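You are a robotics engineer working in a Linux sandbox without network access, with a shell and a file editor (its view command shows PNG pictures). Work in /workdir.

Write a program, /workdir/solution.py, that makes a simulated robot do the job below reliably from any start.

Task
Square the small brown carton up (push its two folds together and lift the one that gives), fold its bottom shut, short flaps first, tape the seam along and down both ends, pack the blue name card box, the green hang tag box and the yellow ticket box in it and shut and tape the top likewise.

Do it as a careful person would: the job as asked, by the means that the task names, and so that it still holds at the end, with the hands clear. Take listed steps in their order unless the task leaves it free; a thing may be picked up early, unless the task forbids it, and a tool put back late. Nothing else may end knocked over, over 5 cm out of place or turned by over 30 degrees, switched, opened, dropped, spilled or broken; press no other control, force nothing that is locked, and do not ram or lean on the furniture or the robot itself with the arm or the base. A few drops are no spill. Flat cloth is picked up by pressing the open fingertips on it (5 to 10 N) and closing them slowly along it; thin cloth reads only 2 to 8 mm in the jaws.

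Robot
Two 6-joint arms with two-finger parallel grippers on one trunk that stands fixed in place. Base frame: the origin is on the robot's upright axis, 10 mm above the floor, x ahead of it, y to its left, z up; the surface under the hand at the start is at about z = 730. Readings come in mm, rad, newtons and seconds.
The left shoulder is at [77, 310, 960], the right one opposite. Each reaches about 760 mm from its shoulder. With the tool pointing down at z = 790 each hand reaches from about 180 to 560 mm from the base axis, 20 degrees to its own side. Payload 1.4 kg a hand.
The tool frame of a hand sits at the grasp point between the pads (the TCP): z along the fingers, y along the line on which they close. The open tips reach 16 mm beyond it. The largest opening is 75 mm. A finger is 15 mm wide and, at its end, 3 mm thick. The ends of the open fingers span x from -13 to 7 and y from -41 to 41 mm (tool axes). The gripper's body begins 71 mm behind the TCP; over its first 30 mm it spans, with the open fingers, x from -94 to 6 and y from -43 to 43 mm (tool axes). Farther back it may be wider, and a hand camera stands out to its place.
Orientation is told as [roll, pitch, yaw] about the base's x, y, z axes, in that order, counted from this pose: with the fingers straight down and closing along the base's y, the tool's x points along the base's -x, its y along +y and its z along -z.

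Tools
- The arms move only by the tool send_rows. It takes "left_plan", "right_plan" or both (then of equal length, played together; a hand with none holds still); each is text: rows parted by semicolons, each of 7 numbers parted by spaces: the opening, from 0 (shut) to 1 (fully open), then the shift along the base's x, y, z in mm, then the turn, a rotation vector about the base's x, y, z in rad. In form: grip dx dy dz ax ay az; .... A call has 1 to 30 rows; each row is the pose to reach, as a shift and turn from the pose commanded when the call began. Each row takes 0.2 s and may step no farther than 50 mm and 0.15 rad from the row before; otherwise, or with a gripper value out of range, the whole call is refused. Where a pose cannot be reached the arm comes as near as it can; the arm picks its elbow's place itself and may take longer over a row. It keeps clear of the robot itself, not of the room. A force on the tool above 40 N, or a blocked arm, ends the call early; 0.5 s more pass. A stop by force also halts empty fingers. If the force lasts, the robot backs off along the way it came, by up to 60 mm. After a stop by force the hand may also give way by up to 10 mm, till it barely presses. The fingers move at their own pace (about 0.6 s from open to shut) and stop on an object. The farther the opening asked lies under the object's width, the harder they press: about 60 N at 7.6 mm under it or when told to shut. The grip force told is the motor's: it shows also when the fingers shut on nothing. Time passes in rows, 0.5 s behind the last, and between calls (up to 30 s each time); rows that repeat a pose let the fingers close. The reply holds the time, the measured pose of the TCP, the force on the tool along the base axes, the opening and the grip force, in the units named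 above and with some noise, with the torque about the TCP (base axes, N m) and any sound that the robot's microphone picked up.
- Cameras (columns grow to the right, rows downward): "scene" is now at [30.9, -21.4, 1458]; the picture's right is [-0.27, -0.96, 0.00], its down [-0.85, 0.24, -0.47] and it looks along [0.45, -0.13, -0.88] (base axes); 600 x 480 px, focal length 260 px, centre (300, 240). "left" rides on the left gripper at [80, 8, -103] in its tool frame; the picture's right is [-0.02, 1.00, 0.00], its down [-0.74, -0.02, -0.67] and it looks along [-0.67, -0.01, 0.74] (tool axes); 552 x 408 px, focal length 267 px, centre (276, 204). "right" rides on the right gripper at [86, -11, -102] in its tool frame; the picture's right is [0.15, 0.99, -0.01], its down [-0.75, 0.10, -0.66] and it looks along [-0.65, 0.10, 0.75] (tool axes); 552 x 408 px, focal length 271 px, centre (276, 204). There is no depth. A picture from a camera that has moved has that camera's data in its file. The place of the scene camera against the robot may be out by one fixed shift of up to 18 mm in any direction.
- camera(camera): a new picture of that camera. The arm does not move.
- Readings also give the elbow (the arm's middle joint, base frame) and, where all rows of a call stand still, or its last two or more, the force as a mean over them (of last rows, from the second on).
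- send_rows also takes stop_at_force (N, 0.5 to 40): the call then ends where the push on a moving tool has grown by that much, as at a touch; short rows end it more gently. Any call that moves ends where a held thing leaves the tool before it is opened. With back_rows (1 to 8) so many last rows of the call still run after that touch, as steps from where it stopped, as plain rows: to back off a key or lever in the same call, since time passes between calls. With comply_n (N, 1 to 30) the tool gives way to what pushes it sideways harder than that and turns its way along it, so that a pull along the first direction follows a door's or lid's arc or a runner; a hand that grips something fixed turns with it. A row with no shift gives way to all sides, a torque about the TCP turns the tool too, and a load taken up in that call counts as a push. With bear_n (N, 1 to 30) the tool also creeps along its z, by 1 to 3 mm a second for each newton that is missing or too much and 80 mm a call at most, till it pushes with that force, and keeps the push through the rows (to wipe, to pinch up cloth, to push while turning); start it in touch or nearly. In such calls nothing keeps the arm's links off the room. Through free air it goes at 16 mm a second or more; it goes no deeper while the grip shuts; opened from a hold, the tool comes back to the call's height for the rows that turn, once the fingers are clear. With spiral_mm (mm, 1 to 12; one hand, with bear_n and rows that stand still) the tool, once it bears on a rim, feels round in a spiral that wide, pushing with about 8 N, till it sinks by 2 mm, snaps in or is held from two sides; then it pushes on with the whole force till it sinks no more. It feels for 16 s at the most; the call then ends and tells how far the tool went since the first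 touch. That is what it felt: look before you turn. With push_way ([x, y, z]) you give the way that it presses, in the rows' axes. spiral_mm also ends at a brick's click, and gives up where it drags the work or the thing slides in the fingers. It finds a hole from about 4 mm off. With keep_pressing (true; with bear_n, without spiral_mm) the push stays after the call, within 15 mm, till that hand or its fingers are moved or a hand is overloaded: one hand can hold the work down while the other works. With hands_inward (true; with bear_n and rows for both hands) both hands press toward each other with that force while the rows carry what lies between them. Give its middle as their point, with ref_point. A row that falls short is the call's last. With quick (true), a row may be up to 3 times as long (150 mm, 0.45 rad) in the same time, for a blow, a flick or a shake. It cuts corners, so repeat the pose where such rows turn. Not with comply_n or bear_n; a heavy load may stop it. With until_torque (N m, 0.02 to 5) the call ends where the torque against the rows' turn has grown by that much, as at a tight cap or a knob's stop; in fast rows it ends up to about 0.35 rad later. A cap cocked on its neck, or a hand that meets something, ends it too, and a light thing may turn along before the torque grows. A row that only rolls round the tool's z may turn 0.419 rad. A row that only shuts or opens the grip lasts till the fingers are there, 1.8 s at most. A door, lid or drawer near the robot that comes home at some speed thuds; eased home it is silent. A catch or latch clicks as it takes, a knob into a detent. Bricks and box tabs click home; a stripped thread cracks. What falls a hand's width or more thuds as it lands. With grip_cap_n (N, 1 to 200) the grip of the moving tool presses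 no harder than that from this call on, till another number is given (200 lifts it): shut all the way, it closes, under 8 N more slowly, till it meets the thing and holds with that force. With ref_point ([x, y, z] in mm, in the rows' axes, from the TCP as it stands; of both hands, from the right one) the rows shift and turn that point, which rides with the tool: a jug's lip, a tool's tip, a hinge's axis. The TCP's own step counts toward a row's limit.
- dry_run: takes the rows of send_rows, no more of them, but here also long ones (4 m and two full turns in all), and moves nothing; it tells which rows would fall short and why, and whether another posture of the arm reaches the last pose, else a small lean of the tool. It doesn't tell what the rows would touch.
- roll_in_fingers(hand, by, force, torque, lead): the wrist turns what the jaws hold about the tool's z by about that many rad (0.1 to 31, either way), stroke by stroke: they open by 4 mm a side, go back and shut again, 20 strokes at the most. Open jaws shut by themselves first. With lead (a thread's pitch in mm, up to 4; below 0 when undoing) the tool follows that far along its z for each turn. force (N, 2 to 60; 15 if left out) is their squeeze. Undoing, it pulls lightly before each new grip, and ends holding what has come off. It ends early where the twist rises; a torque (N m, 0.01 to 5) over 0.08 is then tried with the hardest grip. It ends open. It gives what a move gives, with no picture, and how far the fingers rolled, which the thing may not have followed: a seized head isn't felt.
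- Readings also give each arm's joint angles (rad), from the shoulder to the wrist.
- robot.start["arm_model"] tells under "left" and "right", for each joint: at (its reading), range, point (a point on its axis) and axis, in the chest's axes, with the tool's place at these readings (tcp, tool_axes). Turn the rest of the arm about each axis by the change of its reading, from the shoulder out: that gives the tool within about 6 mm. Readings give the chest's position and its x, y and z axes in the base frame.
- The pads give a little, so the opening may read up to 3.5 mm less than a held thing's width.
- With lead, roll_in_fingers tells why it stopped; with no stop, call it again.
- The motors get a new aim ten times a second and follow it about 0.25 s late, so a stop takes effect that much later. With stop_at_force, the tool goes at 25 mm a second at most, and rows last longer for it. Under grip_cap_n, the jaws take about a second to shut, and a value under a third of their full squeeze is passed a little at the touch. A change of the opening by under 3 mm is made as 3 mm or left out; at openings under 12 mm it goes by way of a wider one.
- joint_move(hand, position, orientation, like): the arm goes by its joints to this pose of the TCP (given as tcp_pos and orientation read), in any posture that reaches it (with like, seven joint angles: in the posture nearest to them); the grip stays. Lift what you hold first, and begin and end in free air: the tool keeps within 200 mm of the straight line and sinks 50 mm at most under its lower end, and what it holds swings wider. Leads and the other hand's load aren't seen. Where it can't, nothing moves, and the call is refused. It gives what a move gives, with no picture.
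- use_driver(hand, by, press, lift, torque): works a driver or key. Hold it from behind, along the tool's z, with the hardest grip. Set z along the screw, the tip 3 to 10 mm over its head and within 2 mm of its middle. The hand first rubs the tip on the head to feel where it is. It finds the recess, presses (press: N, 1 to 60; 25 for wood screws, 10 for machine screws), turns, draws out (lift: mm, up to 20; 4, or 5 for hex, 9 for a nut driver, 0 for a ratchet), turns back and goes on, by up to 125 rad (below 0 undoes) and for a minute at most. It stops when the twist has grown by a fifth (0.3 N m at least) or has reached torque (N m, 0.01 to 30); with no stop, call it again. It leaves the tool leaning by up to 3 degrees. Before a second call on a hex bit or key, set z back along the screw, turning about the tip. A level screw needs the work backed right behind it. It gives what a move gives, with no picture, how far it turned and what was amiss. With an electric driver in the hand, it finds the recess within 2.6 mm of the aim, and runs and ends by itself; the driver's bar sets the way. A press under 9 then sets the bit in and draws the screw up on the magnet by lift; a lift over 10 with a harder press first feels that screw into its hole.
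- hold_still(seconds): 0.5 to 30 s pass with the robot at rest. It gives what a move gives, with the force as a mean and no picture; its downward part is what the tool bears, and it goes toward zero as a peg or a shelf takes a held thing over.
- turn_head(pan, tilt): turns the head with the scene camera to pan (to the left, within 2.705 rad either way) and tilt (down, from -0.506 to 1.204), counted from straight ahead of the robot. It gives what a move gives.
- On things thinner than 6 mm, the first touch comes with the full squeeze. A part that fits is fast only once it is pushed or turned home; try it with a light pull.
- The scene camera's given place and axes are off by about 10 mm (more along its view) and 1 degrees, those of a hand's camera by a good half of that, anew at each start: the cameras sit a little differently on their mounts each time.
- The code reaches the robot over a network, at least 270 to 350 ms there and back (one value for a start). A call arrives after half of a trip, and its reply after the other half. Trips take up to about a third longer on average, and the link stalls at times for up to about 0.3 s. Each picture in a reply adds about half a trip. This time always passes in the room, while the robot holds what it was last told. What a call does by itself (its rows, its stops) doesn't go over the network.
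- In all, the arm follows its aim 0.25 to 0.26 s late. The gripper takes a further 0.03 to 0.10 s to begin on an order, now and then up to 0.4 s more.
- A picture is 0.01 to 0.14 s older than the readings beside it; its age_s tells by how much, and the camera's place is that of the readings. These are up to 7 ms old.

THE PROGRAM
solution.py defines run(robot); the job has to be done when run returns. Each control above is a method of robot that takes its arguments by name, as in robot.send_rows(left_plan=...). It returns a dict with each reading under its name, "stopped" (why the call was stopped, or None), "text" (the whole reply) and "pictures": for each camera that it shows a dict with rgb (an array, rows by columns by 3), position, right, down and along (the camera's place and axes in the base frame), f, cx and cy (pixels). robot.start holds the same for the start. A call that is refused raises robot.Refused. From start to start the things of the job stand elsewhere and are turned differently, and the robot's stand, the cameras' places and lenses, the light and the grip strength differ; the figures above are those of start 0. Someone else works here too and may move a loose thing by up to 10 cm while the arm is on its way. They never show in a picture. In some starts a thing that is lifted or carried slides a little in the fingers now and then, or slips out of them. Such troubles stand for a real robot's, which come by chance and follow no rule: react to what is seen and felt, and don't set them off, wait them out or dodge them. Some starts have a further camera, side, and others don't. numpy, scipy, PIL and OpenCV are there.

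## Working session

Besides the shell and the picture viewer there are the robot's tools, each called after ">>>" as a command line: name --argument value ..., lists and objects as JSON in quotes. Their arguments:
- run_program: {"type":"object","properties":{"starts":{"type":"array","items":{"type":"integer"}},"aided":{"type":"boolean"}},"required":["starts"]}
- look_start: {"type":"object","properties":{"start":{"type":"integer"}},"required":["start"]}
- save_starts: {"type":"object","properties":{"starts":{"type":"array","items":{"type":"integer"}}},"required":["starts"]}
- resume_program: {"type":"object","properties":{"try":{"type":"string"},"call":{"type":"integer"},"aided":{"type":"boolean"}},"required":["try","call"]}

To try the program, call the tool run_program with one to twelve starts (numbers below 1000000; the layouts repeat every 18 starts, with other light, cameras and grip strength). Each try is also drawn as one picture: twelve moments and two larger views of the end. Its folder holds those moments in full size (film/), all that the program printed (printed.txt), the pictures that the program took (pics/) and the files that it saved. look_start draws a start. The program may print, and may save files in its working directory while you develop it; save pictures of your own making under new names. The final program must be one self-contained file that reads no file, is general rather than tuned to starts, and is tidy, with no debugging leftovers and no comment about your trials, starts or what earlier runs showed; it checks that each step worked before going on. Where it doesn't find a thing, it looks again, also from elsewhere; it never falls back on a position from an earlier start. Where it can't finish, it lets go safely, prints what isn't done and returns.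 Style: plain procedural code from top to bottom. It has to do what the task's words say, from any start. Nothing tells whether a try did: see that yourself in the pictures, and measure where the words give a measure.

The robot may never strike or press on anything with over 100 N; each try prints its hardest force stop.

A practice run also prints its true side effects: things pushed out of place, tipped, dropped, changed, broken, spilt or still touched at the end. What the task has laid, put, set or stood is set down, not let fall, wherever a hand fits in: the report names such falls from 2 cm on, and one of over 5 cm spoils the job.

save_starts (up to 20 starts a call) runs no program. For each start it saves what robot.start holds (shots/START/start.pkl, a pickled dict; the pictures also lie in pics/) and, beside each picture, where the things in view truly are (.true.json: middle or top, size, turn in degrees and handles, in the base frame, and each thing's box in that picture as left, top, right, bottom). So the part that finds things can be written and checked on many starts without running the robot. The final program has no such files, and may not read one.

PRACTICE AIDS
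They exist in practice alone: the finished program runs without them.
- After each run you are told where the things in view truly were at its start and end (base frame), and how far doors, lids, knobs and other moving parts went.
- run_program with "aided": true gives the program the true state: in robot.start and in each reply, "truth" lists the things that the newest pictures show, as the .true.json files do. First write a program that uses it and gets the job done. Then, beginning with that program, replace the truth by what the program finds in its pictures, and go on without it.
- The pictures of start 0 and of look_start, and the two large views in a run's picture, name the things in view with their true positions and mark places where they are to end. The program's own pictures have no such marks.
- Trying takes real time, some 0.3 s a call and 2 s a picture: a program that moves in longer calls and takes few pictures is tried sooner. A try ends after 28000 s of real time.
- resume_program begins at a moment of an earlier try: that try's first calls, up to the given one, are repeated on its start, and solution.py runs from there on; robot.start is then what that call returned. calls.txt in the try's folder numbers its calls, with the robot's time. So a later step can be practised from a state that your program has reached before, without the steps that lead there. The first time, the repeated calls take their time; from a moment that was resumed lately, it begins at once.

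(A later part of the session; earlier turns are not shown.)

>>> run_program --starts '[127,129,131,133,134,135,136,137,138,139,141,142]' --aided true

```text
start 127: the program ran to its end; ended at 1841 s after 667 calls; force stops 0; side effects: none; picture: runs/107_start127/film.png
truly, at the start (base frame, mm): small brown carton middle [417.0, -110.0, 733.0], turned -74.0 degrees; blue name card box middle [674.0, 186.0, 747.0], turned -142.0 degrees; small brown carton inside top [379.0, -122.0, 805.0], turned -74.0 degrees; green hang tag box middle [417.0, 88.0, 747.0], turned -115.0 degrees; yellow ticket box middle [682.0, 11.0, 747.0], turned 146.0 degrees; small brown carton left bottom flap middle [331.0, -94.0, 740.0], turned to 0.0 degrees (shut 90.0, open 0.0); small brown carton front bottom flap middle [339.0, -134.0, 733.0], turned to 0.0 degrees (shut 90.0, open 0.0); small brown carton left wall middle [405.0, -72.0, 740.0], turned to 2.0 degrees (shut 90.0, open 0.0); small brown carton back bottom flap middle [378.0, -268.0, 742.0], turned to 0.0 degrees (shut 90.0, open 0.0); small brown carton left top flap middle [480.0, -50.0, 740.0], turned to 0.0 degrees (shut 90.0, open 0.0); small brown carton back wall middle [456.0, -245.0, 742.0], turned to 178.0 degrees (shut 90.0, open 0.0); small brown carton front top flap middle [495.0, -87.0, 733.0], turned to 0.0 degrees (shut 90.0, open 0.0); small brown carton back top flap middle [534.0, -222.0, 742.0], turned to 0.0 degrees (shut 90.0, open 0.0)
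truly, at the end (base frame, mm): blue name card box middle [517.0, 239.0, 747.0], turned 172.0 degrees; small brown carton inside top [442.0, 17.0, 888.0], turned -1.0 degrees; green hang tag box middle [370.0, 264.0, 747.0], turned -7.0 degrees; yellow ticket box middle [597.0, 346.0, 747.0], turned -175.0 degrees; small brown carton left wall middle [334.0, 19.0, 848.0], turned to 87.3 degrees (shut 90.0, open 0.0); small brown carton left bottom flap middle [369.0, 17.0, 890.0], turned to 90.2 degrees (shut 90.0, open 0.0); small brown carton left top flap middle [334.0, 19.0, 771.0], turned to 0.0 degrees (shut 90.0, open 0.0); small brown carton back bottom flap middle [449.0, 53.0, 894.0], turned to 90.4 degrees (shut 90.0, open 0.0); small brown carton front bottom flap middle [442.0, -19.0, 894.0], turned to 90.1 degrees (shut 90.0, open 0.0); small brown carton back wall middle [450.0, 89.0, 848.0], turned to 92.7 degrees (shut 90.0, open 0.0); small brown carton back top flap middle [450.0, 89.0, 767.0], turned to 0.3 degrees (shut 90.0, open 0.0); small brown carton front top flap middle [441.0, -54.0, 767.0], turned to 0.6 degrees (shut 90.0, open 0.0)
truly, parts that move: small brown carton left bottom flap turns from 90 (shut) to 0 (open) degrees: 0 at the start, 0 to 145.1 on the way, 90.2 at the end; small brown carton front bottom flap turns from 90 (shut) to 0 (open) degrees: 0 at the start, -2.1 to 90.3 on the way, 90.1 at the end; small brown carton left wall turns from 90 (shut) to 0 (open) degrees: 2 at the start, 2 to 135 on the way, 87.3 at the end; small brown carton back bottom flap turns from 90 (shut) to 0 (open) degrees: 0 at the start, -2 to 90.4 on the way, 90.4 at the end; small brown carton left top flap turns from 90 (shut) to 0 (open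) degrees: 0 at the start, 0 to 0 on the way, 0 at the end; small brown carton back wall turns from 90 (shut) to 0 (open) degrees: 178 at the start, 45 to 178 on the way, 92.7 at the end; small brown carton front top flap turns from 90 (shut) to 0 (open) degrees: 0 at the start, -1.1 to 2.4 on the way, 0.6 at the end; small brown carton back top flap turns from 90 (shut) to 0 (open) degrees: 0 at the start, -1 to 2.3 on the way, 0.3 at the end

start 129: the program ran to its end; ended at 2374 s after 980 calls; force stops 1, the hardest at 40 N; side effects: none; picture: runs/107_start129/film.png
truly, at the start (base frame, mm): small brown carton middle [438.0, -60.0, 740.0], turned 18.0 degrees; blue name card box middle [524.0, 152.0, 756.0], turned 93.0 degrees; small brown carton inside top [450.0, -98.0, 812.0], turned 18.0 degrees; green hang tag box middle [353.0, 124.0, 756.0], turned 104.0 degrees; yellow ticket box middle [678.0, 163.0, 756.0], turned -123.0 degrees; small brown carton left wall middle [400.0, -73.0, 747.0], turned to 2.0 degrees (shut 90.0, open 0.0); small brown carton left top flap middle [376.0, 1.0, 747.0], turned to 0.0 degrees (shut 90.0, open 0.0); small brown carton left bottom flap middle [424.0, -146.0, 747.0], turned to 0.0 degrees (shut 90.0, open 0.0); small brown carton front top flap middle [413.0, 17.0, 740.0], turned to 0.0 degrees (shut 90.0, open 0.0); small brown carton front bottom flap middle [463.0, -138.0, 740.0], turned to 0.0 degrees (shut 90.0, open 0.0); small brown carton back wall middle [571.0, -17.0, 749.0], turned to 178.0 degrees (shut 90.0, open 0.0); small brown carton back top flap middle [546.0, 60.0, 749.0], turned to 0.0 degrees (shut 90.0, open 0.0); small brown carton back bottom flap middle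 [596.0, -95.0, 749.0], turned to 0.0 degrees (shut 90.0, open 0.0)
truly, at the end (base frame, mm): small brown carton middle [460.0, 114.0, 786.0], turned -8.0 degrees; red tape gun middle [574.0, -462.0, 767.0], turned -23.0 degrees
truly, parts that move: small brown carton left wall turns from 90 (shut) to 0 (open) degrees: 2 at the start, 2 to 135 on the way, 88.2 at the end; small brown carton left top flap turns from 90 (shut) to 0 (open) degrees: 0 at the start, -1.6 to 155.3 on the way, 90 at the end; small brown carton left bottom flap turns from 90 (shut) to 0 (open) degrees: 0 at the start, 0 to 155.6 on the way, 89.7 at the end; small brown carton front top flap turns from 90 (shut) to 0 (open) degrees: 0 at the start, -0.5 to 90.4 on the way, 90.4 at the end; small brown carton front bottom flap turns from 90 (shut) to 0 (open) degrees: 0 at the start, -2 to 90.3 on the way, 90 at the end; small brown carton back wall turns from 90 (shut) to 0 (open) degrees: 178 at the start, 45 to 178 on the way, 91.8 at the end; small brown carton back top flap turns from 90 (shut) to 0 (open) degrees: 0 at the start, -1.9 to 90.3 on the way, 90.3 at the end; small brown carton back bottom flap turns from 90 (shut) to 0 (open) degrees: 0 at the start, -2.8 to 90.4 on the way, 90 at the end

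start 131: the program ran to its end; ended at 1791 s after 687 calls; force stops 0; side effects: none; picture: runs/107_start131/film.png
truly, at the start (base frame, mm): small brown carton middle [422.0, -135.0, 738.0], turned -49.0 degrees; blue name card box middle [534.0, 209.0, 753.0], turned 8.0 degrees; small brown carton inside top [392.0, -161.0, 810.0], turned -49.0 degrees; green hang tag box middle [350.0, 74.0, 753.0], turned -4.0 degrees; yellow ticket box middle [378.0, 202.0, 753.0], turned 178.0 degrees; small brown carton left bottom flap middle [337.0, -155.0, 744.0], turned to 0.0 degrees (shut 90.0, open 0.0); small brown carton front bottom flap middle [360.0, -188.0, 738.0], turned to 0.0 degrees (shut 90.0, open 0.0); small brown carton left wall middle [396.0, -105.0, 744.0], turned to 2.0 degrees (shut 90.0, open 0.0); small brown carton left top flap middle [454.0, -54.0, 744.0], turned to 0.0 degrees (shut 90.0, open 0.0); small brown carton back bottom flap middle [451.0, -294.0, 747.0], turned to 0.0 degrees (shut 90.0, open 0.0); small brown carton front top flap middle [483.0, -82.0, 738.0], turned to 0.0 degrees (shut 90.0, open 0.0); small brown carton back wall middle [513.0, -241.0, 747.0], turned to 178.0 degrees (shut 90.0, open 0.0); small brown carton back top flap middle [575.0, -188.0, 747.0], turned to 0.0 degrees (shut 90.0, open 0.0); red tape gun middle [467.0, -510.0, 765.0], turned -39.0 degrees
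truly, at the end (base frame, mm): small brown carton middle [433.0, 113.0, 784.0], turned -6.0 degrees; red tape gun middle [464.0, -505.0, 765.0], turned -39.0 degrees
truly, parts that move: small brown carton left bottom flap turns from 90 (shut) to 0 (open) degrees: 0 at the start, 0 to 158.4 on the way, 89.7 at the end; small brown carton front bottom flap turns from 90 (shut) to 0 (open) degrees: 0 at the start, -3.8 to 90.3 on the way, 90.2 at the end; small brown carton left wall turns from 90 (shut) to 0 (open) degrees: 2 at the start, 2 to 135 on the way, 88 at the end; small brown carton left top flap turns from 90 (shut) to 0 (open) degrees: 0 at the start, -1.7 to 155.4 on the way, 90 at the end; small brown carton back bottom flap turns from 90 (shut) to 0 (open) degrees: 0 at the start, -4.1 to 90.4 on the way, 90 at the end; small brown carton front top flap turns from 90 (shut) to 0 (open) degrees: 0 at the start, -1.2 to 90.4 on the way, 90.4 at the end; small brown carton back wall turns from 90 (shut) to 0 (open) degrees: 178 at the start, 45 to 178 on the way, 92 at the end; small brown carton back top flap turns from 90 (shut) to 0 (open) degrees: 0 at the start, -1.8 to 90.3 on the way, 90.3 at the end

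start 133: the program ran to its end; ended at 1836 s after 735 calls; force stops 0; side effects: none; picture: runs/107_start133/film.png
truly, at the start (base frame, mm): small brown carton middle [532.0, -206.0, 751.0], turned -102.0 degrees; blue name card box middle [475.0, 6.0, 766.0], turned 175.0 degrees; small brown carton inside top [493.0, -198.0, 823.0], turned -102.0 degrees; green hang tag box middle [491.0, 162.0, 766.0], turned -11.0 degrees; yellow ticket box middle [642.0, 138.0, 766.0], turned -136.0 degrees; small brown carton front bottom flap middle [452.0, -189.0, 751.0], turned to 0.0 degrees (shut 90.0, open 0.0); small brown carton left bottom flap middle [464.0, -151.0, 758.0], turned to 0.0 degrees (shut 90.0, open 0.0); small brown carton back bottom flap middle [424.0, -327.0, 760.0], turned to 0.0 degrees (shut 90.0, open 0.0); small brown carton left wall middle [540.0, -166.0, 758.0], turned to 2.0 degrees (shut 90.0, open 0.0); small brown carton back wall middle [504.0, -343.0, 760.0], turned to 178.0 degrees (shut 90.0, open 0.0); small brown carton left top flap middle [616.0, -182.0, 758.0], turned to 0.0 degrees (shut 90.0, open 0.0); small brown carton front top flap middle [612.0, -222.0, 751.0], turned to 0.0 degrees (shut 90.0, open 0.0); small brown carton back top flap middle [584.0, -359.0, 760.0], turned to 0.0 degrees (shut 90.0, open 0.0)
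truly, at the end (base frame, mm): small brown carton middle [432.0, 124.0, 797.0], turned -4.0 degrees; red tape gun middle [537.0, -595.0, 779.0], turned -5.0 degrees
truly, parts that move: small brown carton front bottom flap turns from 90 (shut) to 0 (open) degrees: 0 at the start, -1.8 to 90.3 on the way, 90 at the end; small brown carton left bottom flap turns from 90 (shut) to 0 (open) degrees: 0 at the start, 0 to 158.2 on the way, 89.7 at the end; small brown carton back bottom flap turns from 90 (shut) to 0 (open) degrees: 0 at the start, -1.9 to 90.3 on the way, 90 at the end; small brown carton left wall turns from 90 (shut) to 0 (open) degrees: 2 at the start, 2 to 135 on the way, 87.5 at the end; small brown carton back wall turns from 90 (shut) to 0 (open) degrees: 178 at the start, 45 to 178 on the way, 92.5 at the end; small brown carton left top flap turns from 90 (shut) to 0 (open) degrees: 0 at the start, -2.1 to 156.1 on the way, 90.1 at the end; small brown carton front top flap turns from 90 (shut) to 0 (open) degrees: 0 at the start, -1.2 to 90.4 on the way, 90.4 at the end; small brown carton back top flap turns from 90 (shut) to 0 (open) degrees: 0 at the start, -1.5 to 90.4 on the way, 90.3 at the end

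start 134: the program ran to its end; ended at 1998 s after 796 calls; force stops 0; side effects: none; picture: runs/107_start134/film.png
truly, at the start (base frame, mm): small brown carton middle [371.0, -106.0, 740.0], turned -82.0 degrees; blue name card box middle [249.0, 232.0, 756.0], turned -115.0 degrees; small brown carton inside top [332.0, -112.0, 811.0], turned -82.0 degrees; green hang tag box middle [436.0, 98.0, 756.0], turned 95.0 degrees; yellow ticket box middle [439.0, 277.0, 756.0], turned 11.0 degrees; small brown carton left bottom flap middle [288.0, -77.0, 746.0], turned to 0.0 degrees (shut 90.0, open 0.0); small brown carton left wall middle [365.0, -66.0, 746.0], turned to 2.0 degrees (shut 90.0, open 0.0); small brown carton front bottom flap middle [290.0, -118.0, 740.0], turned to 0.0 degrees (shut 90.0, open 0.0); small brown carton left top flap middle [442.0, -55.0, 746.0], turned to 0.0 degrees (shut 90.0, open 0.0); small brown carton front top flap middle [451.0, -94.0, 740.0], turned to 0.0 degrees (shut 90.0, open 0.0); small brown carton back bottom flap middle [310.0, -256.0, 749.0], turned to 0.0 degrees (shut 90.0, open 0.0); small brown carton back wall middle [391.0, -244.0, 749.0], turned to 178.0 degrees (shut 90.0, open 0.0); small brown carton back top flap middle [471.0, -233.0, 749.0], turned to 0.0 degrees (shut 90.0, open 0.0); leaflet middle [681.0, -78.0, 871.0], turned -79.0 degrees
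truly, at the end (base frame, mm): small brown carton middle [429.0, -23.0, 785.0], turned -29.0 degrees; red tape gun middle [466.0, -508.0, 767.0], turned 15.0 degrees; small brown carton back wall middle [361.0, -149.0, 785.0], turned to 91.0 degrees (shut 90.0, open 0.0); small brown carton back top flap middle [378.0, -118.0, 831.0], turned to 90.3 degrees (shut 90.0, open 0.0)
truly, parts that move: small brown carton left bottom flap turns from 90 (shut) to 0 (open) degrees: 0 at the start, 0 to 158.7 on the way, 89.7 at the end; small brown carton left wall turns from 90 (shut) to 0 (open) degrees: 2 at the start, 2 to 135 on the way, 89 at the end; small brown carton front bottom flap turns from 90 (shut) to 0 (open) degrees: 0 at the start, -3.4 to 90.4 on the way, 90 at the end; small brown carton left top flap turns from 90 (shut) to 0 (open) degrees: 0 at the start, -1.9 to 155.6 on the way, 90 at the end; small brown carton front top flap turns from 90 (shut) to 0 (open) degrees: 0 at the start, -2.1 to 90.4 on the way, 90.4 at the end; small brown carton back bottom flap turns from 90 (shut) to 0 (open) degrees: 0 at the start, -3.5 to 90.4 on the way, 90 at the end; small brown carton back wall turns from 90 (shut) to 0 (open) degrees: 178 at the start, 45 to 178 on the way, 91 at the end; small brown carton back top flap turns from 90 (shut) to 0 (open) degrees: 0 at the start, -2.2 to 90.4 on the way, 90.3 at the end

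start 135: the program ran to its end; ended at 1552 s after 681 calls; force stops 0; side effects: small carton back bottom is still touched; picture: runs/107_start135/film.png
truly, at the start (base frame, mm): blue name card box middle [612.0, -72.0, 754.0], turned -65.0 degrees; small brown carton inside top [341.0, -234.0, 809.0], turned -93.0 degrees; green hang tag box middle [375.0, -29.0, 754.0], turned -94.0 degrees; yellow ticket box middle [490.0, -11.0, 754.0], turned -97.0 degrees; small brown carton back bottom flap middle [292.0, -371.0, 746.0], turned to 0.0 degrees (shut 90.0, open 0.0); small brown carton front bottom flap middle [300.0, -232.0, 737.0], turned to 0.0 degrees (shut 90.0, open 0.0); small brown carton back wall middle [373.0, -376.0, 746.0], turned to 178.0 degrees (shut 90.0, open 0.0); small brown carton left bottom flap middle [306.0, -192.0, 744.0], turned to 0.0 degrees (shut 90.0, open 0.0); small brown carton left wall middle [383.0, -196.0, 744.0], turned to 2.0 degrees (shut 90.0, open 0.0); small brown carton back top flap middle [454.0, -380.0, 746.0], turned to 0.0 degrees (shut 90.0, open 0.0); small brown carton front top flap middle [462.0, -240.0, 737.0], turned to 0.0 degrees (shut 90.0, open 0.0); small brown carton left top flap middle [460.0, -200.0, 744.0], turned to 0.0 degrees (shut 90.0, open 0.0)
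truly, at the end (base frame, mm): small brown carton middle [513.0, -352.0, 852.0], turned 17.0 degrees; small brown carton inside top [492.0, -284.0, 892.0], turned 17.0 degrees; green hang tag box middle [632.0, 87.0, 754.0], turned -19.0 degrees; yellow ticket box middle [636.0, 193.0, 754.0], turned -8.0 degrees; small brown carton back bottom flap middle [486.0, -248.0, 897.0], turned to 90.2 degrees (shut 90.0, open 0.0); small brown carton front bottom flap middle [503.0, -318.0, 898.0], turned to 90.1 degrees (shut 90.0, open 0.0); small brown carton left bottom flap middle [422.0, -306.0, 894.0], turned to 89.9 degrees (shut 90.0, open 0.0); small brown carton back wall middle [476.0, -213.0, 852.0], turned to 92.1 degrees (shut 90.0, open 0.0); small brown carton left wall middle [388.0, -316.0, 852.0], turned to 87.9 degrees (shut 90.0, open 0.0); small brown carton back top flap middle [475.0, -213.0, 771.0], turned to -1.5 degrees (shut 90.0, open 0.0); small brown carton front top flap middle [513.0, -351.0, 771.0], turned to 1.4 degrees (shut 90.0, open 0.0); small brown carton left top flap middle [388.0, -316.0, 775.0], turned to 0.0 degrees (shut 90.0, open 0.0); leaflet middle [773.0, -383.0, 868.0], turned -92.0 degrees; red tape gun middle [466.0, -639.0, 764.0], turned 26.0 degrees
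truly, parts that move: small brown carton back bottom flap turns from 90 (shut) to 0 (open) degrees: 0 at the start, -3.8 to 90.4 on the way, 90.2 at the end; small brown carton front bottom flap turns from 90 (shut) to 0 (open) degrees: 0 at the start, -4.4 to 90.4 on the way, 90.1 at the end; small brown carton back wall turns from 90 (shut) to 0 (open) degrees: 178 at the start, 45 to 178 on the way, 92.1 at the end; small brown carton left bottom flap turns from 90 (shut) to 0 (open) degrees: 0 at the start, 0 to 160 on the way, 89.9 at the end; small brown carton left wall turns from 90 (shut) to 0 (open) degrees: 2 at the start, 2 to 135 on the way, 87.9 at the end; small brown carton back top flap turns from 90 (shut) to 0 (open) degrees: 0 at the start, -3.3 to 2.1 on the way, -1.5 at the end; small brown carton front top flap turns from 90 (shut) to 0 (open) degrees: 0 at the start, -0.8 to 2.5 on the way, 1.4 at the end; small brown carton left top flap turns from 90 (shut) to 0 (open) degrees: 0 at the start, 0 to 0 on the way, 0 at the end

start 136: the program ran to its end; ended at 2200 s after 837 calls; force stops 1, the hardest at 40 N; side effects: none; picture: runs/107_start136/film.png
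truly, at the start (base frame, mm): blue name card box middle [427.0, 174.0, 753.0], turned -113.0 degrees; small brown carton inside top [425.0, -19.0, 808.0], turned 164.0 degrees; green hang tag box middle [230.0, 212.0, 753.0], turned 32.0 degrees; yellow ticket box middle [344.0, 302.0, 753.0], turned -26.0 degrees; small brown carton back top flap middle [258.0, -98.0, 745.0], turned to 0.0 degrees (shut 90.0, open 0.0); small brown carton back wall middle [280.0, -19.0, 745.0], turned to 178.0 degrees (shut 90.0, open 0.0); small brown carton back bottom flap middle [302.0, 59.0, 745.0], turned to 0.0 degrees (shut 90.0, open 0.0); small brown carton front top flap middle [393.0, -135.0, 737.0], turned to 0.0 degrees (shut 90.0, open 0.0); small brown carton left top flap middle [433.0, -142.0, 743.0], turned to 0.0 degrees (shut 90.0, open 0.0); small brown carton left wall middle [453.0, -68.0, 743.0], turned to 2.0 degrees (shut 90.0, open 0.0); small brown carton front bottom flap middle [437.0, 21.0, 737.0], turned to 0.0 degrees (shut 90.0, open 0.0); small brown carton left bottom flap middle [474.0, 7.0, 743.0], turned to 0.0 degrees (shut 90.0, open 0.0)
truly, at the end (base frame, mm): small brown carton middle [440.0, -14.0, 782.0], turned -25.0 degrees; red tape gun middle [453.0, -446.0, 764.0], turned -60.0 degrees; small brown carton back wall middle [382.0, -145.0, 782.0], turned to 91.7 degrees (shut 90.0, open 0.0)
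truly, parts that move: small brown carton back top flap turns from 90 (shut) to 0 (open) degrees: 0 at the start, -1.7 to 90.4 on the way, 90.3 at the end; small brown carton back wall turns from 90 (shut) to 0 (open) degrees: 178 at the start, 45 to 178 on the way, 91.7 at the end; small brown carton back bottom flap turns from 90 (shut) to 0 (open) degrees: 0 at the start, -4.8 to 90.4 on the way, 90 at the end; small brown carton front top flap turns from 90 (shut) to 0 (open) degrees: 0 at the start, -2.4 to 90.4 on the way, 90.4 at the end; small brown carton left top flap turns from 90 (shut) to 0 (open) degrees: 0 at the start, -2.5 to 154.8 on the way, 90.5 at the end; small brown carton left wall turns from 90 (shut) to 0 (open) degrees: 2 at the start, 2 to 135 on the way, 88.3 at the end; small brown carton front bottom flap turns from 90 (shut) to 0 (open) degrees: 0 at the start, -5.2 to 90.4 on the way, 90.2 at the end; small brown carton left bottom flap turns from 90 (shut) to 0 (open) degrees: 0 at the start, -1.1 to 158.4 on the way, 89.7 at the end

start 137: the program ran to its end; ended at 1909 s after 723 calls; force stops 0; side effects: none; picture: runs/107_start137/film.png
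truly, at the start (base frame, mm): small brown carton middle [416.0, -164.0, 744.0], turned -85.0 degrees; blue name card box middle [357.0, 25.0, 761.0], turned -24.0 degrees; small brown carton inside top [376.0, -168.0, 816.0], turned -85.0 degrees; green hang tag box middle [495.0, 44.0, 761.0], turned 36.0 degrees; yellow ticket box middle [656.0, 61.0, 761.0], turned -112.0 degrees; small brown carton left bottom flap middle [335.0, -131.0, 751.0], turned to 0.0 degrees (shut 90.0, open 0.0); small brown carton front bottom flap middle [335.0, -171.0, 744.0], turned to 0.0 degrees (shut 90.0, open 0.0); small brown carton left wall middle [412.0, -124.0, 751.0], turned to 2.0 degrees (shut 90.0, open 0.0); small brown carton back bottom flap middle [347.0, -311.0, 753.0], turned to 0.0 degrees (shut 90.0, open 0.0); small brown carton back wall middle [428.0, -303.0, 753.0], turned to 178.0 degrees (shut 90.0, open 0.0); small brown carton left top flap middle [489.0, -117.0, 751.0], turned to 0.0 degrees (shut 90.0, open 0.0); small brown carton front top flap middle [497.0, -157.0, 744.0], turned to 0.0 degrees (shut 90.0, open 0.0); small brown carton back top flap middle [509.0, -296.0, 753.0], turned to 0.0 degrees (shut 90.0, open 0.0)
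truly, at the end (base frame, mm): small brown carton middle [453.0, 108.0, 790.0], turned -7.0 degrees; red tape gun middle [456.0, -536.0, 772.0], turned -7.0 degrees
truly, parts that move: small brown carton left bottom flap turns from 90 (shut) to 0 (open) degrees: 0 at the start, 0 to 147.4 on the way, 89.7 at the end; small brown carton front bottom flap turns from 90 (shut) to 0 (open) degrees: 0 at the start, -2.7 to 90.4 on the way, 90 at the end; small brown carton left wall turns from 90 (shut) to 0 (open) degrees: 2 at the start, 2 to 135 on the way, 88.7 at the end; small brown carton back bottom flap turns from 90 (shut) to 0 (open) degrees: 0 at the start, -3 to 90.4 on the way, 90 at the end; small brown carton back wall turns from 90 (shut) to 0 (open) degrees: 178 at the start, 45 to 178 on the way, 91.3 at the end; small brown carton left top flap turns from 90 (shut) to 0 (open) degrees: 0 at the start, -2 to 156 on the way, 90.1 at the end; small brown carton front top flap turns from 90 (shut) to 0 (open) degrees: 0 at the start, -0.3 to 90.4 on the way, 90.4 at the end; small brown carton back top flap turns from 90 (shut) to 0 (open) degrees: 0 at the start, -1.5 to 90.4 on the way, 90.3 at the end

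start 138: the program ran to its end; ended at 563 s after 189 calls; force stops 0; side effects: none; picture: runs/107_start138/film.png
truly, at the start (base frame, mm): blue name card box middle [439.0, -74.0, 749.0], turned 99.0 degrees; small brown carton inside top [398.0, -257.0, 806.0], turned -97.0 degrees; green hang tag box middle [573.0, 32.0, 749.0], turned -12.0 degrees; yellow ticket box middle [445.0, 60.0, 749.0], turned 146.0 degrees; small brown carton back bottom flap middle [339.0, -391.0, 743.0], turned to 0.0 degrees (shut 90.0, open 0.0); small brown carton front bottom flap middle [356.0, -252.0, 734.0], turned to 0.0 degrees (shut 90.0, open 0.0); small brown carton left bottom flap middle [365.0, -213.0, 740.0], turned to 0.0 degrees (shut 90.0, open 0.0); small brown carton back wall middle [419.0, -401.0, 743.0], turned to 178.0 degrees (shut 90.0, open 0.0); small brown carton left wall middle [442.0, -223.0, 740.0], turned to 2.0 degrees (shut 90.0, open 0.0); small brown carton back top flap middle [500.0, -411.0, 743.0], turned to 0.0 degrees (shut 90.0, open 0.0); small brown carton front top flap middle [517.0, -273.0, 734.0], turned to 0.0 degrees (shut 90.0, open 0.0); small brown carton left top flap middle [519.0, -232.0, 740.0], turned to 0.0 degrees (shut 90.0, open 0.0); red tape gun middle [365.0, -610.0, 761.0], turned 34.0 degrees; purple sample pad middle [402.0, 792.0, 748.0], turned -94.0 degrees; pad rest middle [443.0, 789.0, 739.0], turned -94.0 degrees; green sample pad middle [485.0, 786.0, 748.0], turned -94.0 degrees
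truly, at the end (base frame, mm): blue name card box middle [439.0, -74.0, 749.0], turned 99.0 degrees; small brown carton inside top [398.0, -257.0, 806.0], turned -97.0 degrees; green hang tag box middle [573.0, 32.0, 749.0], turned -12.0 degrees; yellow ticket box middle [348.0, 261.0, 749.0], turned 173.0 degrees; small brown carton back bottom flap middle [339.0, -391.0, 743.0], turned to 0.0 degrees (shut 90.0, open 0.0); red tape gun middle [365.0, -610.0, 761.0], turned 34.0 degrees; small brown carton back wall middle [419.0, -401.0, 743.0], turned to 178.0 degrees (shut 90.0, open 0.0); small brown carton front bottom flap middle [356.0, -252.0, 734.0], turned to 0.0 degrees (shut 90.0, open 0.0); small brown carton back top flap middle [500.0, -411.0, 743.0], turned to 0.0 degrees (shut 90.0, open 0.0); small brown carton left bottom flap middle [365.0, -213.0, 740.0], turned to 0.0 degrees (shut 90.0, open 0.0); pink sample pad middle [319.0, 799.0, 748.0], turned -94.0 degrees
truly, parts that move: small brown carton back bottom flap turns from 90 (shut) to 0 (open) degrees: 0 at the start, 0 to 0 on the way, 0 at the end; small brown carton front bottom flap turns from 90 (shut) to 0 (open) degrees: 0 at the start, 0 to 0 on the way, 0 at the end; small brown carton left bottom flap turns from 90 (shut) to 0 (open) degrees: 0 at the start, 0 to 0 on the way, 0 at the end; small brown carton back wall turns from 90 (shut) to 0 (open) degrees: 178 at the start, 178 to 178 on the way, 178 at the end; small brown carton left wall turns from 90 (shut) to 0 (open) degrees: 2 at the start, 2 to 2 on the way, 2 at the end; small brown carton back top flap turns from 90 (shut) to 0 (open) degrees: 0 at the start, 0 to 0 on the way, 0 at the end; small brown carton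 front top flap turns from 90 (shut) to 0 (open) degrees: 0 at the start, 0 to 0 on the way, 0 at the end; small brown carton left top flap turns from 90 (shut) to 0 (open) degrees: 0 at the start, 0 to 0 on the way, 0 at the end

start 139: the program ran to its end; ended at 2227 s after 918 calls; force stops 0; side effects: none; picture: runs/107_start139/film.png
truly, at the start (base frame, mm): small brown carton middle [268.0, -211.0, 742.0], turned -65.0 degrees; blue name card box middle [500.0, -56.0, 756.0], turned -17.0 degrees; small brown carton inside top [232.0, -228.0, 814.0], turned -65.0 degrees; green hang tag box middle [214.0, 105.0, 756.0], turned -149.0 degrees; yellow ticket box middle [347.0, 18.0, 756.0], turned -123.0 degrees; small brown carton back wall middle [328.0, -338.0, 751.0], turned to 178.0 degrees (shut 90.0, open 0.0); small brown carton left wall middle [251.0, -175.0, 749.0], turned to 2.0 degrees (shut 90.0, open 0.0); small brown carton front top flap middle [342.0, -177.0, 742.0], turned to 0.0 degrees (shut 90.0, open 0.0); small brown carton left top flap middle [321.0, -142.0, 749.0], turned to 0.0 degrees (shut 90.0, open 0.0); small brown carton back top flap middle [401.0, -303.0, 751.0], turned to 0.0 degrees (shut 90.0, open 0.0); small brown carton front bottom flap middle [194.0, -246.0, 742.0], turned to 0.0 degrees (shut 90.0, open 0.0); small brown carton left bottom flap middle [181.0, -208.0, 749.0], turned to 0.0 degrees (shut 90.0, open 0.0); small brown carton back bottom flap middle [254.0, -372.0, 751.0], turned to 0.0 degrees (shut 90.0, open 0.0); leaflet middle [696.0, -351.0, 873.0], turned -93.0 degrees; red tape gun middle [385.0, -640.0, 770.0], turned 32.0 degrees
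truly, at the end (base frame, mm): small brown carton middle [452.0, 102.0, 788.0], turned -7.0 degrees; red tape gun middle [386.0, -639.0, 770.0], turned 31.0 degrees
truly, parts that move: small brown carton back wall turns from 90 (shut) to 0 (open) degrees: 178 at the start, 45 to 178 on the way, 91.3 at the end; small brown carton left wall turns from 90 (shut) to 0 (open) degrees: 2 at the start, 2 to 135 on the way, 88.7 at the end; small brown carton front top flap turns from 90 (shut) to 0 (open) degrees: 0 at the start, -1.4 to 90.4 on the way, 90.4 at the end; small brown carton left top flap turns from 90 (shut) to 0 (open) degrees: 0 at the start, -2 to 155.5 on the way, 90.1 at the end; small brown carton back top flap turns from 90 (shut) to 0 (open) degrees: 0 at the start, -1.6 to 90.4 on the way, 90.3 at the end; small brown carton front bottom flap turns from 90 (shut) to 0 (open) degrees: 0 at the start, -3.1 to 90.4 on the way, 90 at the end; small brown carton left bottom flap turns from 90 (shut) to 0 (open) degrees: 0 at the start, 0 to 141.6 on the way, 89.7 at the end; small brown carton back bottom flap turns from 90 (shut) to 0 (open) degrees: 0 at the start, -3.3 to 90.4 on the way, 90 at the end

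start 141: the program ran to its end; ended at 1868 s after 718 calls; force stops 0; side effects: none; picture: runs/107_start141/film.png
truly, at the start (base frame, mm): small brown carton middle [428.0, -238.0, 743.0], turned -18.0 degrees; blue name card box middle [346.0, 56.0, 758.0], turned 31.0 degrees; small brown carton inside top [416.0, -276.0, 815.0], turned -18.0 degrees; green hang tag box middle [474.0, -10.0, 758.0], turned -110.0 degrees; yellow ticket box middle [631.0, -115.0, 758.0], turned 129.0 degrees; small brown carton left bottom flap middle [367.0, -300.0, 749.0], turned to 0.0 degrees (shut 90.0, open 0.0); small brown carton left wall middle [390.0, -226.0, 749.0], turned to 2.0 degrees (shut 90.0, open 0.0); small brown carton front bottom flap middle [404.0, -316.0, 743.0], turned to 0.0 degrees (shut 90.0, open 0.0); small brown carton left top flap middle [413.0, -152.0, 749.0], turned to 0.0 degrees (shut 90.0, open 0.0); small brown carton front top flap middle [453.0, -160.0, 743.0], turned to 0.0 degrees (shut 90.0, open 0.0); small brown carton back bottom flap middle [537.0, -358.0, 752.0], turned to 0.0 degrees (shut 90.0, open 0.0); small brown carton back wall middle [562.0, -280.0, 752.0], turned to 178.0 degrees (shut 90.0, open 0.0); small brown carton back top flap middle [586.0, -203.0, 752.0], turned to 0.0 degrees (shut 90.0, open 0.0)
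truly, at the end (base frame, mm): small brown carton middle [453.0, 108.0, 789.0], turned -8.0 degrees; red tape gun middle [436.0, -608.0, 770.0], turned -28.0 degrees
truly, parts that move: small brown carton left bottom flap turns from 90 (shut) to 0 (open) degrees: 0 at the start, 0 to 159.1 on the way, 89.7 at the end; small brown carton left wall turns from 90 (shut) to 0 (open) degrees: 2 at the start, 2 to 135 on the way, 87.2 at the end; small brown carton front bottom flap turns from 90 (shut) to 0 (open) degrees: 0 at the start, -4.9 to 90.3 on the way, 90 at the end; small brown carton left top flap turns from 90 (shut) to 0 (open) degrees: 0 at the start, -2.2 to 154.2 on the way, 90 at the end; small brown carton front top flap turns from 90 (shut) to 0 (open) degrees: 0 at the start, -1.4 to 90.4 on the way, 90.4 at the end; small brown carton back bottom flap turns from 90 (shut) to 0 (open) degrees: 0 at the start, -4.4 to 90.4 on the way, 90 at the end; small brown carton back wall turns from 90 (shut) to 0 (open) degrees: 178 at the start, 45 to 178 on the way, 92.8 at the end; small brown carton back top flap turns from 90 (shut) to 0 (open) degrees: 0 at the start, -1.8 to 90.3 on the way, 90.3 at the end

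start 142: the program ran to its end; ended at 2406 s after 844 calls; force stops 0; side effects: none; picture: runs/107_start142/film.png
truly, at the start (base frame, mm): small brown carton middle [424.0, -162.0, 750.0], turned -85.0 degrees; blue name card box middle [404.0, 37.0, 764.0], turned -4.0 degrees; small brown carton inside top [385.0, -165.0, 821.0], turned -85.0 degrees; green hang tag box middle [636.0, 88.0, 764.0], turned 57.0 degrees; yellow ticket box middle [509.0, 126.0, 764.0], turned 92.0 degrees; small brown carton left bottom flap middle [344.0, -128.0, 756.0], turned to 0.0 degrees (shut 90.0, open 0.0); small brown carton front bottom flap middle [343.0, -169.0, 750.0], turned to 0.0 degrees (shut 90.0, open 0.0); small brown carton left wall middle [421.0, -122.0, 756.0], turned to 2.0 degrees (shut 90.0, open 0.0); small brown carton back bottom flap middle [356.0, -308.0, 758.0], turned to 0.0 degrees (shut 90.0, open 0.0); small brown carton left top flap middle [498.0, -115.0, 756.0], turned to 0.0 degrees (shut 90.0, open 0.0); small brown carton back wall middle [437.0, -301.0, 758.0], turned to 178.0 degrees (shut 90.0, open 0.0); small brown carton front top flap middle [505.0, -155.0, 750.0], turned to 0.0 degrees (shut 90.0, open 0.0); small brown carton back top flap middle [518.0, -294.0, 758.0], turned to 0.0 degrees (shut 90.0, open 0.0)
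truly, at the end (base frame, mm): small brown carton middle [440.0, 108.0, 795.0], turned -6.0 degrees
truly, parts that move: small brown carton left bottom flap turns from 90 (shut) to 0 (open) degrees: 0 at the start, 0 to 158.6 on the way, 89.7 at the end; small brown carton front bottom flap turns from 90 (shut) to 0 (open) degrees: 0 at the start, -3.3 to 90.3 on the way, 90 at the end; small brown carton left wall turns from 90 (shut) to 0 (open) degrees: 2 at the start, 2 to 135 on the way, 87.2 at the end; small brown carton back bottom flap turns from 90 (shut) to 0 (open) degrees: 0 at the start, -2.8 to 90.4 on the way, 90 at the end; small brown carton left top flap turns from 90 (shut) to 0 (open) degrees: 0 at the start, -1.9 to 155.1 on the way, 90.1 at the end; small brown carton back wall turns from 90 (shut) to 0 (open) degrees: 178 at the start, 45 to 178 on the way, 92.8 at the end; small brown carton front top flap turns from 90 (shut) to 0 (open) degrees: 0 at the start, -0.1 to 90.4 on the way, 90.3 at the end; small brown carton back top flap turns from 90 (shut) to 0 (open) degrees: 0 at the start, -1.5 to 90.4 on the way, 90.3 at the end
```

```bash
cd /workdir; for d in runs/107_start*; do echo "== $d $(grep STEP $d/out.txt|tail -1)"; grep -E "TROUBLE|FAILED|DONE|held thing left|HAUL|LAY_GUN|force" $d/out.txt|cut -c1-190|head -8; done
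```

```text
== runs/107_start127 STEP 7 taping the bottom call 276 t 757.5 cpu 54
TROUBLE 570 Failed('the tape does not stick on the near end') tape_near_end:2372<tape_seam:2389<shut_and_tape:2409<carry_out:2557 f67,25 68,22 85,21
NOTE 574 travel<set_down ['heard: thud', 'stopped in row 24 (right hand): the held thing left the tool; '] [-28 33 53 53 15 93]
TROUBLE 607 Failed('the tape gun is not found') search:1276<look_round:1283<look_over:1290<take_gun:2156<shut_and_tape:2407<carry_out:2557 
TROUBLE 635 Failed('the tape gun is not found') search:1276<look_round:1283<look_over:1290<take_gun:2156<shut_and_tape:2407<carry_out:2557 
TROUBLE 663 Failed('the tape gun is not found') search:1276<look_round:1283<look_over:1290<take_gun:2156<shut_and_tape:2407<carry_out:2557 
FAILED 664 Failed('taping the bottom') steps:2652<main:2743<run:2662
== runs/107_start129 STEP 16 putting the tape gun back call 959 t 2310.0 cpu 155
NOTE 89 drag_box<move_box ['stopped in row 6 (left hand): the force on the tool passed its limit at 40 N ; '] [-13 68 45 27 -0 2]
TROUBLE 307 Failed('the carton does not stay square') square_up:1678<carry_out:2557 
NOTE 474 take_up<pick_gun ['stopped in row 6 (right hand): the held thing left the tool; '] [-7 47 72 51 -14 -106]
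NOTE 683 travel<pack_box ['heard: thud', 'stopped in row 5 (left hand): the held thing left the tool; '] [-9 21 93 49 -2 12]
DONE call 980 t 2374.3
== runs/107_start131 STEP 16 putting the tape gun back call 668 t 1717.2 cpu 121
DONE call 687 t 1791.2
== runs/107_start133 STEP 16 putting the tape gun back call 701 t 1721.8 cpu 112
NOTE 224 set_down<put_gun ['stopped in row 6 (right hand): the held thing left the tool; '] [-47 58 55 57 25 -72]
NOTE 712 take_up<pick_gun ['stopped in row 6 (right hand): the held thing left the tool; '] [-55 56 54 56 39 -73]
DONE call 735 t 1835.9
== runs/107_start134 STEP 16 putting the tape gun back call 778 t 1944.0 cpu 118
TROUBLE 656 Failed('the tape does not stick on the far end') tape_far_end:2351<tape_seam:2379<shut_and_tape:2409<carry_out:2557 
DONE call 796 t 1997.7
== runs/107_start135 STEP 7 taping the bottom call 210 t 577.2 cpu 47
TROUBLE 397 Failed('the tape does not stick on the near end') tape_near_end:2372<tape_seam:2389<shut_and_tape:2409<carry_out:2557 f79,11 79,7SR 91,7R
TROUBLE 589 Failed('no tape is seen on the seam') shut_and_tape:2414<carry_out:2557 
TROUBLE 661 Failed('the carton does not come to stand as it should') bring_carton:1801<shut_and_tape:2406<carry_out:2557 
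TROUBLE 677 Failed('the left arm is held up on its way') travel:465<carry_carton:1738<bring_carton:1794<shut_and_tape:2406<carry_out:2557 
FAILED 678 Failed('taping the bottom') steps:2652<main:2743<run:2662
== runs/107_start136 STEP 16 putting the tape gun back call 821 t 2139.6 cpu 132
NOTE 171 arc<raise_fold ['stopped in row 10 (right hand): the held thing left the tool; '] [6 50 99 28 -40 7] [22 35 92 32 37 33]
NOTE 240 raise_fold<square_up ['stopped in row 13 (left hand): the force on the tool passed its limit at 40 N ; '] [-8 49 100 20 -37 -10] [-4 50 92 42 44 -5]
TROUBLE 245 Failed('the carton does not stay square') square_up:1678<carry_out:2557 
NOTE 265 raise_fold<square_up ['stopped in row 14 (right hand): the held thing left the tool; '] [2 43 93 41 -36 4]
NOTE 267 raise_fold<square_up ['stopped in row 5 (right hand): the held thing left the tool; '] [26 43 81 38 29 32]
DONE call 837 t 2200.0
== runs/107_start137 STEP 16 putting the tape gun back call 701 t 1837.8 cpu 130
NOTE 440 take_up<take_box ['stopped in row 7 (left hand): the held thing left the tool; '] [-12 50 69 17 2 -5]
DONE call 723 t 1909.3
== runs/107_start138 STEP 2 laying the flat carton ready call 160 t 499.8 cpu 68
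TROUBLE 161 Failed('the left arm does not reach where it has to') travel:454<slide_flat_carton:1588<carry_out:2557 
TROUBLE 169 Failed('the left arm does not reach where it has to') travel:454<slide_flat_carton:1588<carry_out:2557 
TROUBLE 177 Failed('the left arm does not reach where it has to') travel:454<slide_flat_carton:1588<carry_out:2557 
TROUBLE 185 Failed('the left arm does not reach where it has to') travel:454<slide_flat_carton:1588<carry_out:2557 
FAILED 186 Failed('laying the flat carton ready') steps:2652<main:2743<run:2662
== runs/107_start139 STEP 16 putting the tape gun back call 887 t 2118.7 cpu 134
NOTE 45 travel<set_down ['stopped in row 7 (left hand): the held thing left the tool; '] [-12 42 91 72 -10 -16]
TROUBLE 712 Failed('the tape does not stick on the far end') tape_far_end:2351<tape_seam:2379<shut_and_tape:2409<carry_out:2557 
NOTE 754 carry_gun<tape_far_end ['stopped in row 23 (right hand): the held thing left the tool; '] [-33 51 71 73 5 25]
TROUBLE 756 Failed('the tape gun has slipped out of the hand') tape_far_end:2345<tape_seam:2379<shut_and_tape:2409<carry_out:2557 
NOTE 898 take_up<pick_gun ['stopped in row 5 (right hand): the held thing left the tool; '] [-34 52 65 75 8 34]
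DONE call 918 t 2227.3
== runs/107_start141 STEP 16 putting the tape gun back call 699 t 1798.7 cpu 120
DONE call 718 t 1867.8
== runs/107_start142 STEP 16 putting the tape gun back call 802 t 2254.8 cpu 368
TROUBLE 259 Failed('the tape gun cannot be picked up') take_gun:2162<shut_and_tape:2407<carry_out:2557 
TROUBLE 298 Failed('the tape gun cannot be picked up') take_gun:2162<shut_and_tape:2407<carry_out:2557 
TROUBLE 337 Failed('the tape gun cannot be picked up') take_gun:2162<shut_and_tape:2407<carry_out:2557 
TROUBLE 834 Failed('the tape gun is not back in its place') put_gun_back:2184<carry_out:2557 
DONE call 844 t 2405.8
```

```bash
cd /workdir && cut -c1-150 runs/107_start138/out.txt | head -60; cat src/k_places.py; sed -n 1,75p src/f_square.py
```

```text
STEP 0 finding the things call 0 t 0.0 cpu 0
CAL 0.46 table 737.3 [-2 -1 0 -12 11 24][-2 1 3] [-0 -1 4 -42 15 -25][-8 -0 9]
  meas 39 r tape ok 0.64 [370 -608] 35 off [5 2] 1 t0
STEP 1 making room call 40 t 117.1 cpu 25
T [422 43] [-4 0]
T [453 50] [-6 2]
  meas 43 l yellow ok 0.60 [445 64] 146 off [-0 4] -0 t0
  meas 45 l yellow ok 0.68 [447 65] 146 off [2 5] -0 t0
TAKE 50 yellow True 58.9
  meas 58 l green ok 0.81 [574 35] 169 off [1 3] 1 t0
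  meas 60 l green NO 0.84 [574 35] 169 off [1 3] 1 t0
TAKE 60 green False 74.9
  meas 65 l green ok 0.86 [574 35] 168 off [1 3] 0 t0
  meas 67 l green NO 0.82 [574 35] 168 off [1 3] 0 t0
TAKE 67 green False 74.9
  meas 72 l green ok 0.83 [575 35] 168 off [2 3] 0 t0
  meas 74 l green NO 0.92 [575 35] 168 off [2 3] 0 t0
TAKE 74 green False 74.9
  meas 79 l green ok 0.86 [575 34] 168 off [2 2] 0 t0
  meas 81 l green NO 0.89 [575 34] 168 off [2 2] 0 t0
TAKE 81 green False 74.9
  meas 86 l green ok 0.81 [575 36] 169 off [2 4] 1 t0
  meas 88 l green NO 0.82 [575 36] 169 off [2 4] 1 t0
TAKE 88 green False 74.9
  meas 93 l green ok 0.79 [574 35] 169 off [1 3] 1 t0
  meas 95 l green NO 0.82 [574 35] 169 off [1 3] 1 t0
TAKE 95 green False 74.9
  meas 100 l green ok 0.88 [574 35] 168 off [1 3] 0 t0
  meas 102 l green NO 0.84 [574 35] 168 off [1 3] 0 t0
TAKE 102 green False 74.9
  meas 107 l green ok 0.79 [575 35] 168 off [2 3] 0 t0
  meas 109 l green NO 0.84 [575 35] 168 off [2 3] 0 t0
TAKE 109 green False 74.9
  meas 114 l green ok 0.84 [574 34] 168 off [1 2] 0 t0
  meas 116 l green NO 0.76 [574 34] 168 off [1 2] 0 t0
TAKE 116 green False 74.9
  meas 121 l green ok 0.79 [575 34] 169 off [2 2] 1 t0
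  meas 123 l green NO 0.82 [575 34] 169 off [2 2] 1 t0
TAKE 123 green False 74.9
  meas 128 l green ok 0.83 [575 35] 169 off [2 3] 1 t0
  meas 130 l green NO 0.95 [575 35] 169 off [2 3] 1 t0
TAKE 130 green False 74.9
  meas 135 l green ok 0.81 [574 35] 168 off [1 3] 0 t0
  meas 137 l green NO 0.76 [574 35] 168 off [1 3] 0 t0
TAKE 137 green False 74.9
  meas 142 l green ok 0.86 [574 34] 168 off [1 2] 0 t0
  meas 144 l green NO 0.82 [574 34] 168 off [1 2] 0 t0
TAKE 144 green False 74.9
  meas 149 l green ok 0.76 [575 34] 168 off [2 2] 0 t0
  meas 151 l green NO 0.87 [575 34] 168 off [2 2] 0 t0
TAKE 151 green False 74.9
  meas 156 l green ok 0.84 [575 34] 168 off [2 2] 0 t0
  meas 158 l green NO 0.86 [575 34] 168 off [2 2] 0 t0
TAKE 158 green False 74.9
STEP 2 laying the flat carton ready call 160 t 499.8 cpu 68
SEE 161 LYING [432 -329] yaw -97 sh 2 0.73  | sh=2
   easiest slide_flat_carton<carry_out left -4
TROUBLE 161 Failed('the left arm does not reach where it has to') travel:454<slide_flat_carton:1588<carry_out:2557 
SEE 167 LYING [432 -329] yaw -97 sh 3 0.70  | sh=2
SEE 169 LYING [432 -329] yaw -97 sh 3 0.72  | sh=2

# ---------------------------------------------------------------- choosing where to work

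USUAL_TAPING = np.array([435, 45, -4 * DEG, 0])


def choose_taping_place(height):
    """Where the carton stands end on, so that the gun gets round it and the left hand onto its flaps."""
    S.held = gun_in_hand(TAPING_GRIP)
    trunk, leaflet = obstacles(*S.things), S.things["leaflet"]

    def score(values):
        place, yaw, swivel = np.r_[values[:2], 0], values[2], values[3]
        S.seam = Record(top=place + (S.table + height) * Z, way=-heading(yaw))
        track = [on_track(t, gap=8) for t in (-END - 52, -END - 30, -END, END + 30)] + [on_track(END + 57, steeper=6)]
        gun = [np.c_[g.place + (GUN_BALLS[:, :3] - ROLLER) @ (g.R @ S.held.axes).T, GUN_BALLS[:, 3]] for g in track]
        right_arm = [shape_at("right", goal) for goal in track]
        holding = strained("left", fork(S.seam.top, yaw, swivel, 38, HOLDING_FORCE))
        left_arm = shape_at("left", holding)
        reaching = np.vstack(gun + [shape[:-8] for shape in right_arm])
        folding = [reach_margin(hand, [pressing(S.seam.top + 70 * Z - 80 * inward, inward)])
                   for hand in HANDS for inward in [heading(yaw - SIDE[hand] * np.pi / 2)]]
        tipping = max(tipping_margin(Record(place=place, yaw=yaw), first) for first in (40, 55)) if height > 100 else 1
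        room = np.array([min(folding) / DEG + 3, tipping / DEG + 9,
                         reach_margin("right", track) / DEG, reach_margin("left", [holding]) / DEG,
                         gap_to(reaching, trunk), gap_to(left_arm[:-8], trunk), gap_to(reaching, leaflet) / 2,
                         gap_between(left_arm, np.vstack(right_arm[:3])) - 22, 30 - swivel / DEG / 2,
                         inland(rim(floor_area(place, yaw, -114, 114, -20, 20))).min() / 2 + 6])
        return -np.linalg.norm(np.minimum(room - 15, 0)) - np.linalg.norm((values - USUAL_TAPING) * [0.03, 0.03, 8, 6])

    x, y, yaw, swivel = best_by_trial(score, [390, -120, -0.55, 0], [490, 110, 0.1, 0.6])
    return Record(place=np.array([x, y, 0]), yaw=yaw, swivel=swivel)

# ---------------------------------------------------------------- squaring the carton up

def leaning(inward, tilt, pitch=0):
    """Fingers that close along a level direction and lean that way by tilt, and away from the robot by pitch."""
    ahead = cross(Z, inward) * np.sign(-inward[1])
    down = np.sin(pitch * DEG) * ahead - np.cos(pitch * DEG) * Z
    return tool_axes(np.sin(tilt * DEG) * inward + np.cos(tilt * DEG) * down, -ahead)


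def floor_area(place, yaw, x0, x1, y0, y1):
    R = turn(yaw * Z)
    return block(np.r_[place[:2], S.table + 30] + R @ [(x0 + x1) / 2, (y0 + y1) / 2, 0], R, [x1 - x0, y1 - y0, 60])


def rim(solid):
    """Points round a solid's foot."""
    loop = corners(solid)[[0, 2, 6, 4, 0]] + 10 * Z
    return np.vstack([np.linspace(a, b, 10) for a, b in zip(loop, loop[1:])])


def room_round(solid):
    points = rim(solid)
    return min(distances(points, part).min() for part in S.things["leaflet"] + S.things["tape gun"])


def choose_work_place():
    """Where the carton is to stand: on the table, facing the robot, in reach of both arms and clear of all else."""
    def cost(place):
        yaw = bearing(place) - np.pi / 2
        room = [inland(rim(floor_area(place, yaw, -115, 115, -75, 75))).min() - 25, inland(place) - 100,
                room_round(floor_area(place, yaw, -115, 255, -116, 116)) - 30,
                room_round(floor_area(place, yaw, 250, 340, -30, 100)) - 15]
        return np.linalg.norm((place - [420, -70, 0]) * [1, 0.6, 0]) - 5 * np.minimum(room, 0).sum()

    place = min((np.array([x, y, 0.0]) for x in range(380, 531, 10) for y in range(-120, 41, 10)), key=cost)
    S.work = Record(place=place, yaw=bearing(place) - np.pi / 2)


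def sliding_way(carton):
    """The flat carton's poses on its way to the work place."""
    end = S.work.place + WIDTH / 2 * heading(S.work.yaw)
    swing = wrap(S.work.yaw - carton.yaw)
    shifts = sorted((np.array([x, y, 0.0]) for x in range(-120, 61, 15) for y in range(-60, 151, 15)), key=np.linalg.norm)
    way = []
    for part in np.linspace(0, 1, 2 + int(abs(swing) / (12 * DEG)))[1:-1]:
        place, yaw = carton.place + part * (end - carton.place), carton.yaw + part * swing
        free = (shift for shift in shifts if room_round(floor_area(place + shift, yaw, -182, 182, -116, 116)) > 25)
        way.append((place + next(free, NONE), yaw))
    return way + [(end, carton.yaw + swing)]


def make_room():
    choose_work_place()
    S.folding = Record(place=np.array([418.0, 20, 0]), yaw=-np.pi / 2)
    S.taping = [choose_taping_place(height) for height in SEAM_HEIGHT]
    lasting = [floor_area(spot.place, 0, -135, 135, -135, 140) for spot in (S.folding, *S.taping)]
    S.zone = [*lasting, floor_area(S.work.place, S.work.yaw, -275, 300, -140, 140),
              *(floor_area(place, yaw, -195, 195, -130, 130) for place, yaw in sliding_way(S.carton))]
    clear_boxes()
    S.zone = lasting


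def slide_flat_carton():
    """Slides the flat carton to the work place under two fingertips."""
    for attempt in range(9):
        carton = locate_carton([S.carton])
        way = [(carton.place, carton.yaw)] + sliding_way(carton)[:5]
        if len(way) == 2 and np.linalg.norm(way[1][0] - carton.place) < 18 and abs(way[1][1] - carton.yaw) < 6 * DEG:
            return
        swing = way[-1][1] - carton.yaw
        paths = {}
        for hand in HANDS:
            spots = np.array([place + (S.table + 9) * Z - SIDE[hand] * 92 * heading(S.work.yaw + yaw - carton.yaw - swing / 2)
                              for place, yaw in way])
```

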